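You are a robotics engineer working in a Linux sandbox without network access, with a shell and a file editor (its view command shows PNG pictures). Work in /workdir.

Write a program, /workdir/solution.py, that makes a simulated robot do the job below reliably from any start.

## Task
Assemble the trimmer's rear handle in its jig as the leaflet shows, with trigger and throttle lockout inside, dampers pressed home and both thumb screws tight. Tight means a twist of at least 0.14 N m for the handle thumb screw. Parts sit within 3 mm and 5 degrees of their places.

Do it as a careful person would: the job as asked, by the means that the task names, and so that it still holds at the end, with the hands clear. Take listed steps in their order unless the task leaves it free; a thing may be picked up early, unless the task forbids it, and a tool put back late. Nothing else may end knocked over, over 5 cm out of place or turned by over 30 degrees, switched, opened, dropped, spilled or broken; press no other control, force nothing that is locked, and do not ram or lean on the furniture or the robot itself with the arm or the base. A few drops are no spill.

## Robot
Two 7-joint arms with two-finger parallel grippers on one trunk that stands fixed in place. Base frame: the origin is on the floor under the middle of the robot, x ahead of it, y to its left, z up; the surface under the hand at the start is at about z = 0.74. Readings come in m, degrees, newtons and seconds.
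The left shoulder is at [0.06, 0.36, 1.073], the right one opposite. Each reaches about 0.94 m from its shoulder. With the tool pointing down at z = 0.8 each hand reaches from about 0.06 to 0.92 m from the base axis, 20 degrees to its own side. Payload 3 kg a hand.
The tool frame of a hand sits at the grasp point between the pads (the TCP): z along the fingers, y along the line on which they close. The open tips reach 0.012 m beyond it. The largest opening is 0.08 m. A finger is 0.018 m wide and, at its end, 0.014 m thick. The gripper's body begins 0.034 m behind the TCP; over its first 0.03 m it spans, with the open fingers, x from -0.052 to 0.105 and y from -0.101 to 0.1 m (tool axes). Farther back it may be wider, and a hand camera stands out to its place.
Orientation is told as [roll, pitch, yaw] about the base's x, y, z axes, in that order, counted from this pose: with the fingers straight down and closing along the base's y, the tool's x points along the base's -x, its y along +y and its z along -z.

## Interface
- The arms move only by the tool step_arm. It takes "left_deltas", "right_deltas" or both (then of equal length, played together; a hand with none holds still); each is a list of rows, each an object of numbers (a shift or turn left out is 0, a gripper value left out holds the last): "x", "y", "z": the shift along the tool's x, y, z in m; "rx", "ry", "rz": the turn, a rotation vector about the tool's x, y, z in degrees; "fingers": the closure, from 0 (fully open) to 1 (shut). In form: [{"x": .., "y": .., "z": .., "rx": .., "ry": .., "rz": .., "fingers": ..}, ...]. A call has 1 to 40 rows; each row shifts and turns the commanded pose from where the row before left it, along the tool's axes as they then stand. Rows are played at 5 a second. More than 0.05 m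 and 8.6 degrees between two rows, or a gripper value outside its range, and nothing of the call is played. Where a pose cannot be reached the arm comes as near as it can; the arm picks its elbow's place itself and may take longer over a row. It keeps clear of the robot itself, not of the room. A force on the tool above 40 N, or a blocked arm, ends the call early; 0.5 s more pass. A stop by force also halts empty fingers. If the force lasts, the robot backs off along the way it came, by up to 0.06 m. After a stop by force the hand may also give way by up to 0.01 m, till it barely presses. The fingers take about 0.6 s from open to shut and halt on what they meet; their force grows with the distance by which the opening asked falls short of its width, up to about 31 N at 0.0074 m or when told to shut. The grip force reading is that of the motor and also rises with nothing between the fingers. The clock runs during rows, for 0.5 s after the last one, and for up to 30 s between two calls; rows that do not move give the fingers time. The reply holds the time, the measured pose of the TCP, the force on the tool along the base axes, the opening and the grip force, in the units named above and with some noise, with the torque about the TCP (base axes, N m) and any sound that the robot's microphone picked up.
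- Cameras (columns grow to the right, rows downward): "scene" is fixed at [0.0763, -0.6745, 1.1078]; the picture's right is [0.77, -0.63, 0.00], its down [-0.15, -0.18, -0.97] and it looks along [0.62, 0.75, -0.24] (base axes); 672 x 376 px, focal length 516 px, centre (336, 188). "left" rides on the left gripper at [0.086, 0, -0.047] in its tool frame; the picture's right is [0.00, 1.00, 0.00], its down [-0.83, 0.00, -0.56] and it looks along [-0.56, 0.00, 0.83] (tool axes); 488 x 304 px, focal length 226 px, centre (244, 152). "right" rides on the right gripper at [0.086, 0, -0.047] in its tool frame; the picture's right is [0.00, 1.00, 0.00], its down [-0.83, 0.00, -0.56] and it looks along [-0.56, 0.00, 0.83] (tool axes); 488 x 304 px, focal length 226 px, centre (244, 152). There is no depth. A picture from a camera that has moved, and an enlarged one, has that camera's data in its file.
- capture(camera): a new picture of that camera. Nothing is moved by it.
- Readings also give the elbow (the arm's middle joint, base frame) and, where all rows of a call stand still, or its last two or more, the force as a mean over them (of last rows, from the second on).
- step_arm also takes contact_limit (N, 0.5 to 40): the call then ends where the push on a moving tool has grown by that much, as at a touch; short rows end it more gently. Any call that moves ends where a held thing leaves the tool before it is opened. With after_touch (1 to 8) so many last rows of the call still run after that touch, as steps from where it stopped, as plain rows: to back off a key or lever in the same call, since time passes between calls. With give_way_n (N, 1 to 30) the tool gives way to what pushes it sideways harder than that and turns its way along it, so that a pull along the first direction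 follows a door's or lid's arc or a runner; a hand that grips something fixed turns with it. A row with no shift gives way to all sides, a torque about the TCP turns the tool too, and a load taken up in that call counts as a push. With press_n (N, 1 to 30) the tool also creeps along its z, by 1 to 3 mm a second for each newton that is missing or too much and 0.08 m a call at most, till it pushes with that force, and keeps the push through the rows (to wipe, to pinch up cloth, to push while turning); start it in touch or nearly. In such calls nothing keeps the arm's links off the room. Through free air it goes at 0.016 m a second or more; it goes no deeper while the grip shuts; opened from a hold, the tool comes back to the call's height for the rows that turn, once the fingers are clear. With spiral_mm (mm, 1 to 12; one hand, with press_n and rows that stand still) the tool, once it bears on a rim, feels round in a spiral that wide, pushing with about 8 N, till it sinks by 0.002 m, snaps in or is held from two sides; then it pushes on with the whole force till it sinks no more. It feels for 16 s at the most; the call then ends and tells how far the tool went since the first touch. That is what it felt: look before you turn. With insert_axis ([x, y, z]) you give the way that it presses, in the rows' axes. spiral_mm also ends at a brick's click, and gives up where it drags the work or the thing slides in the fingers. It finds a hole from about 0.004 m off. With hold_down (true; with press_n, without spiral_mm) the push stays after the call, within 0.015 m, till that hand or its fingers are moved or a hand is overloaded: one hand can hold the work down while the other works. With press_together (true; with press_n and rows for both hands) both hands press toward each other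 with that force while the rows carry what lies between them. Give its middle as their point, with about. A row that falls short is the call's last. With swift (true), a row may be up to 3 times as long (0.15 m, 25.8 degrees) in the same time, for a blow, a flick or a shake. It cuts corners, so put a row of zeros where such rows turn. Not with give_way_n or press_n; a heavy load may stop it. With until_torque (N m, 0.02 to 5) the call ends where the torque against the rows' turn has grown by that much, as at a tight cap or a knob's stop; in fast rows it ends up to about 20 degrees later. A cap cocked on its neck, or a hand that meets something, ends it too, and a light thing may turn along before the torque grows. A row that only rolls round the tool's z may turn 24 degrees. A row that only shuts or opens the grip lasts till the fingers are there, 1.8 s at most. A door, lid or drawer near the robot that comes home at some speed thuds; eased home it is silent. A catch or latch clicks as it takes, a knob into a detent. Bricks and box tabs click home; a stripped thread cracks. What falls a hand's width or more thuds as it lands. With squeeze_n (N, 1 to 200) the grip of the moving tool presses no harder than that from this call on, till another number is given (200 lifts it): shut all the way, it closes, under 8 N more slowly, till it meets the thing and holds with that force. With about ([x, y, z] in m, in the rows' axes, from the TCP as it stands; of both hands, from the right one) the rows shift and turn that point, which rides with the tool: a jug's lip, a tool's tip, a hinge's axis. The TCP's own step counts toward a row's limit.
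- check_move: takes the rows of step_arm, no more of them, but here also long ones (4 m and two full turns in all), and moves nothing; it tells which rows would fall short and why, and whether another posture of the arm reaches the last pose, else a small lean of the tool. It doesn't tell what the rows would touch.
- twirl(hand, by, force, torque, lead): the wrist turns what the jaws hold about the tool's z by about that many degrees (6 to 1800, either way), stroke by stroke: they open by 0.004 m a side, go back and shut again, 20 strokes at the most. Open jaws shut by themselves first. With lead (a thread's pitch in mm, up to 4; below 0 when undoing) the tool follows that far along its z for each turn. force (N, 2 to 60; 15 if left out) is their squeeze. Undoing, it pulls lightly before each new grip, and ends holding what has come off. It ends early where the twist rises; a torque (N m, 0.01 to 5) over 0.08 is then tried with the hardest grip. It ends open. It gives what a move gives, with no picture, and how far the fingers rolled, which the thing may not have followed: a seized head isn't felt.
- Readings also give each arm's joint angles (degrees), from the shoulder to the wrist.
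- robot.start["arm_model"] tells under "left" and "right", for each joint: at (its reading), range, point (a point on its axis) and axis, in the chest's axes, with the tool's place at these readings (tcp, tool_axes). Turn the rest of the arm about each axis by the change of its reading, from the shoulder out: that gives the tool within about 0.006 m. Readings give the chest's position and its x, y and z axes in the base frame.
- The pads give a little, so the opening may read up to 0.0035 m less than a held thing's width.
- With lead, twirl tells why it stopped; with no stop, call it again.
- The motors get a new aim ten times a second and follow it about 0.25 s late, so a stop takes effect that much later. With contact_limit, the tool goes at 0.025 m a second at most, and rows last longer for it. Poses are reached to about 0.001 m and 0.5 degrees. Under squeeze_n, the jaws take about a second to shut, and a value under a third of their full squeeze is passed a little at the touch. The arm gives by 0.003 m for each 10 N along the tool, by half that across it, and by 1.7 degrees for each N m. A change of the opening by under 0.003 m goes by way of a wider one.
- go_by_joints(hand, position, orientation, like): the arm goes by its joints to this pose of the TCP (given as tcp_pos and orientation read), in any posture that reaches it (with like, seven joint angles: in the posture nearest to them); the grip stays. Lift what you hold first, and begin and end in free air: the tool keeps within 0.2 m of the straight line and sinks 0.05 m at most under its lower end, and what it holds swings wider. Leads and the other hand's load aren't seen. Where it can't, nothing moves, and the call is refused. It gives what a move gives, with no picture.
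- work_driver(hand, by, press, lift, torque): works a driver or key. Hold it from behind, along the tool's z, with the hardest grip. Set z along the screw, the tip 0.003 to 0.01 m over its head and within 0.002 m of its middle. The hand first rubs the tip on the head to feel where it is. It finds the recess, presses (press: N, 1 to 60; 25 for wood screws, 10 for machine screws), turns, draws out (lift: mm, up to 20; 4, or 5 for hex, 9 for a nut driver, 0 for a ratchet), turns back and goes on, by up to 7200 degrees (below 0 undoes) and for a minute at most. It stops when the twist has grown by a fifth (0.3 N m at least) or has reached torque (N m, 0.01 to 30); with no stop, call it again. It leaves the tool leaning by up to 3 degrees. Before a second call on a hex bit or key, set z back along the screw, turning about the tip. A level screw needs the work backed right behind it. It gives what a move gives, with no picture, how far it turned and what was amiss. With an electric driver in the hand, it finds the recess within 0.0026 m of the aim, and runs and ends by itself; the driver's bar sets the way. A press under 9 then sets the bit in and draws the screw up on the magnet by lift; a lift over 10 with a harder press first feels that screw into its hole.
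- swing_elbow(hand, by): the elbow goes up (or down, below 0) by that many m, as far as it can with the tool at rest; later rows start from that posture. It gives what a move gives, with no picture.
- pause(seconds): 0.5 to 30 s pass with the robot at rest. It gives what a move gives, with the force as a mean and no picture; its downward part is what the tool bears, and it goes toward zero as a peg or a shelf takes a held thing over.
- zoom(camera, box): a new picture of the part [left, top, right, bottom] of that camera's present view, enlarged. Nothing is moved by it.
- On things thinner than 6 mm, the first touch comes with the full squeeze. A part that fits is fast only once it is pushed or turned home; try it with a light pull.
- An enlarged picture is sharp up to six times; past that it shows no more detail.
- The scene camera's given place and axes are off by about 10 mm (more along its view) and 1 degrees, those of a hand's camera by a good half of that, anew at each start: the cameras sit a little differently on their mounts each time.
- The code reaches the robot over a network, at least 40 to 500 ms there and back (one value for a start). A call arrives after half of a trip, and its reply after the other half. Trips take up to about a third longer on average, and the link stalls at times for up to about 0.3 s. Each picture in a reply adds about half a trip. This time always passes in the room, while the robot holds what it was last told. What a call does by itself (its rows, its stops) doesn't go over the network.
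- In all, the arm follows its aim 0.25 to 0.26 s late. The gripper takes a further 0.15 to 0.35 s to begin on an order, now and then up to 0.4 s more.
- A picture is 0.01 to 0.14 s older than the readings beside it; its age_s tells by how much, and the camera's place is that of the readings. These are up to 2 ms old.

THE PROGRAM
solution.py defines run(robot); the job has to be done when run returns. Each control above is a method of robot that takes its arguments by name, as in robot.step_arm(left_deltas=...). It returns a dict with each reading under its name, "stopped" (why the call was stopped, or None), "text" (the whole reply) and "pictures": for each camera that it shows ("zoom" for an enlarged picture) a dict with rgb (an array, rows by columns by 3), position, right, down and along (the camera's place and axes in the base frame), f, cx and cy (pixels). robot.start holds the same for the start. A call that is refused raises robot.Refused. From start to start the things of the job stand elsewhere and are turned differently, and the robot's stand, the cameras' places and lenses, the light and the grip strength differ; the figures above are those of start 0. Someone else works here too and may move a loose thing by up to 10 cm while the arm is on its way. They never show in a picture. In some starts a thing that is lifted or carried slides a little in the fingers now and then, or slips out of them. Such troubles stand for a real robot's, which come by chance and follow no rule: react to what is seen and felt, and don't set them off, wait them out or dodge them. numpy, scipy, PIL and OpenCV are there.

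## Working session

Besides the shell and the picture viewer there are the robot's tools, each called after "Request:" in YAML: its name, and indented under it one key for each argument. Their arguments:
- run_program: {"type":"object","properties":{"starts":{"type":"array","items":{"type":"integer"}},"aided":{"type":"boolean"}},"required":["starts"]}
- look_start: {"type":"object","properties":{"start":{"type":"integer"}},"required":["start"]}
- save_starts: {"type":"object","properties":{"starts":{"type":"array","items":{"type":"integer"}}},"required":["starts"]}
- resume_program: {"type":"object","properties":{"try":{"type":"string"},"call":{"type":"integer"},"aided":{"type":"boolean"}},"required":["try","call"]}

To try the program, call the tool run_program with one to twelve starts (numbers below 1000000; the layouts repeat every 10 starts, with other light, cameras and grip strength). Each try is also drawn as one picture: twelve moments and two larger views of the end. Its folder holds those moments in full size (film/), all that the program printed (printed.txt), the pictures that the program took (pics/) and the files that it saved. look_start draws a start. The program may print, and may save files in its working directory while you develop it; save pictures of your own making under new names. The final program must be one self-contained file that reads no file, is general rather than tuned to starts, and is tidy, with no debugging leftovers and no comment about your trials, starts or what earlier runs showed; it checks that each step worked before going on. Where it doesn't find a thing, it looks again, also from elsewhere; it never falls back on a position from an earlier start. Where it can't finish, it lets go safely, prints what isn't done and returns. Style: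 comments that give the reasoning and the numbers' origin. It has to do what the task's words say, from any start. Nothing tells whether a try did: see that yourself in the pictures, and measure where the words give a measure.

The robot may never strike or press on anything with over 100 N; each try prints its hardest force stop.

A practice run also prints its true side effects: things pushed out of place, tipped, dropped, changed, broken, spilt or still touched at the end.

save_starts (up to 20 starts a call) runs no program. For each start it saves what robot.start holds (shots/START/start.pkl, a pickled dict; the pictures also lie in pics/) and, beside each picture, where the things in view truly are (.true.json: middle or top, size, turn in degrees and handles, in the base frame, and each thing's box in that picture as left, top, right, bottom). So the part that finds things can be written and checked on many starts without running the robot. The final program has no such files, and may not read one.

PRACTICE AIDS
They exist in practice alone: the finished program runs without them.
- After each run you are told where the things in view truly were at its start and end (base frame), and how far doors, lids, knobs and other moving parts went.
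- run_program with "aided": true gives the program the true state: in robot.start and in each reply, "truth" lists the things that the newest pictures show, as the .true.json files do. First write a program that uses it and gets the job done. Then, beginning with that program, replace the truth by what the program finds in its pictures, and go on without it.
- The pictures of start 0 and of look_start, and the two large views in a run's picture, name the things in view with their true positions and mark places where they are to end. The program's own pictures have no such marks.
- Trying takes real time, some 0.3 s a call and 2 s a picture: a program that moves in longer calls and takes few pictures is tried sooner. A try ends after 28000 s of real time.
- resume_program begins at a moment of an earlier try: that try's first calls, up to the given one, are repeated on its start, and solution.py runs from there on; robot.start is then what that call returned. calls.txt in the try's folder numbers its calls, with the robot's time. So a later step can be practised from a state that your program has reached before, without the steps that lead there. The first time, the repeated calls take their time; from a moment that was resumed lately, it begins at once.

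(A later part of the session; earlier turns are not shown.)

View /tmp/chk/inside.png

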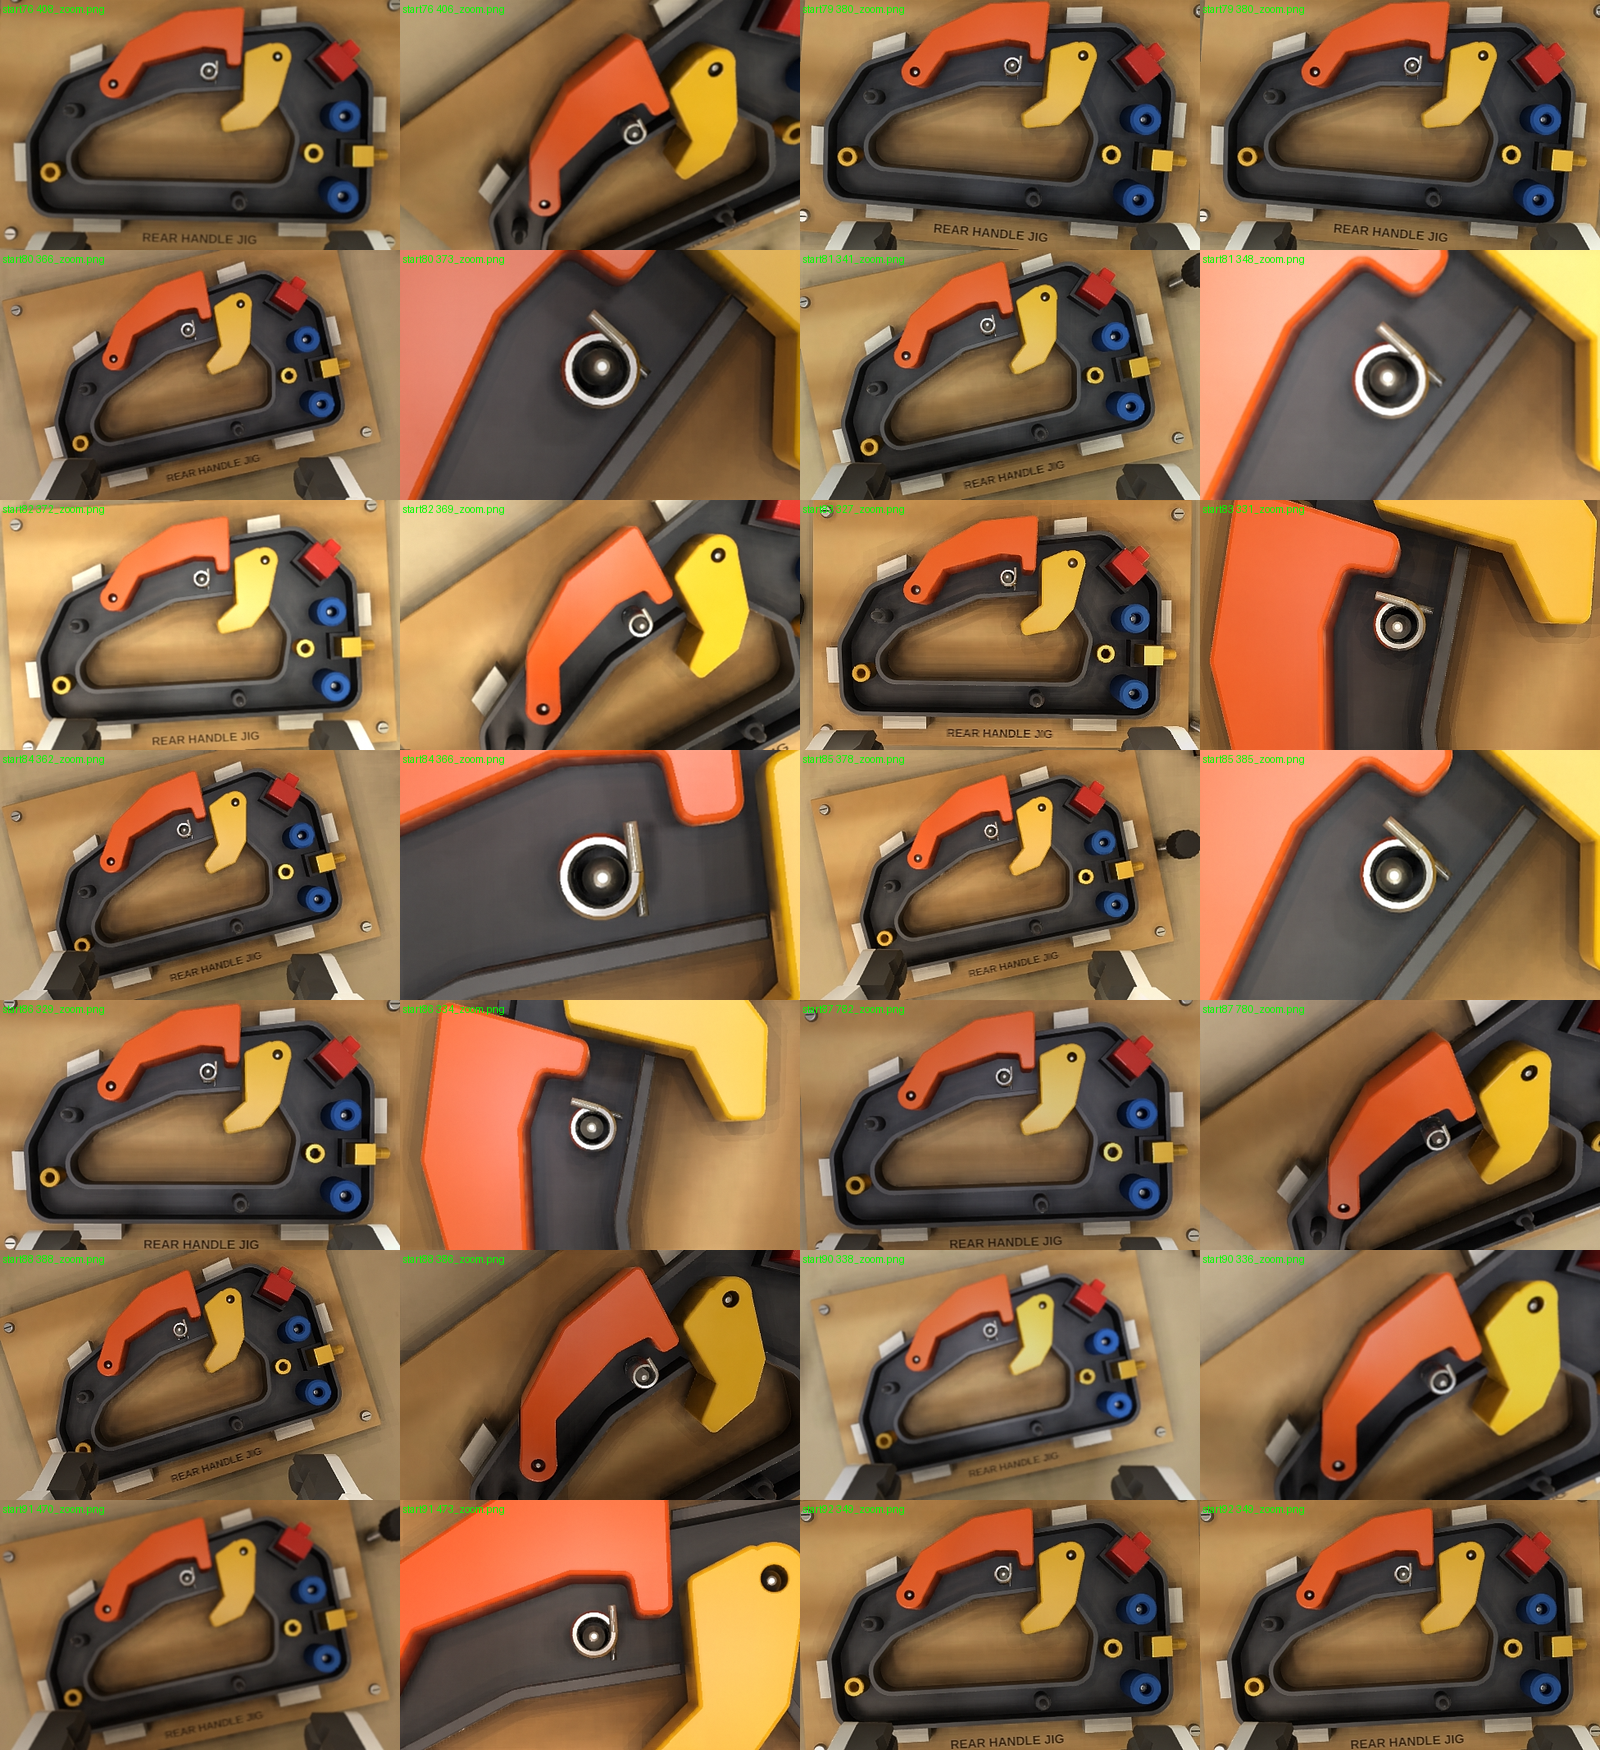

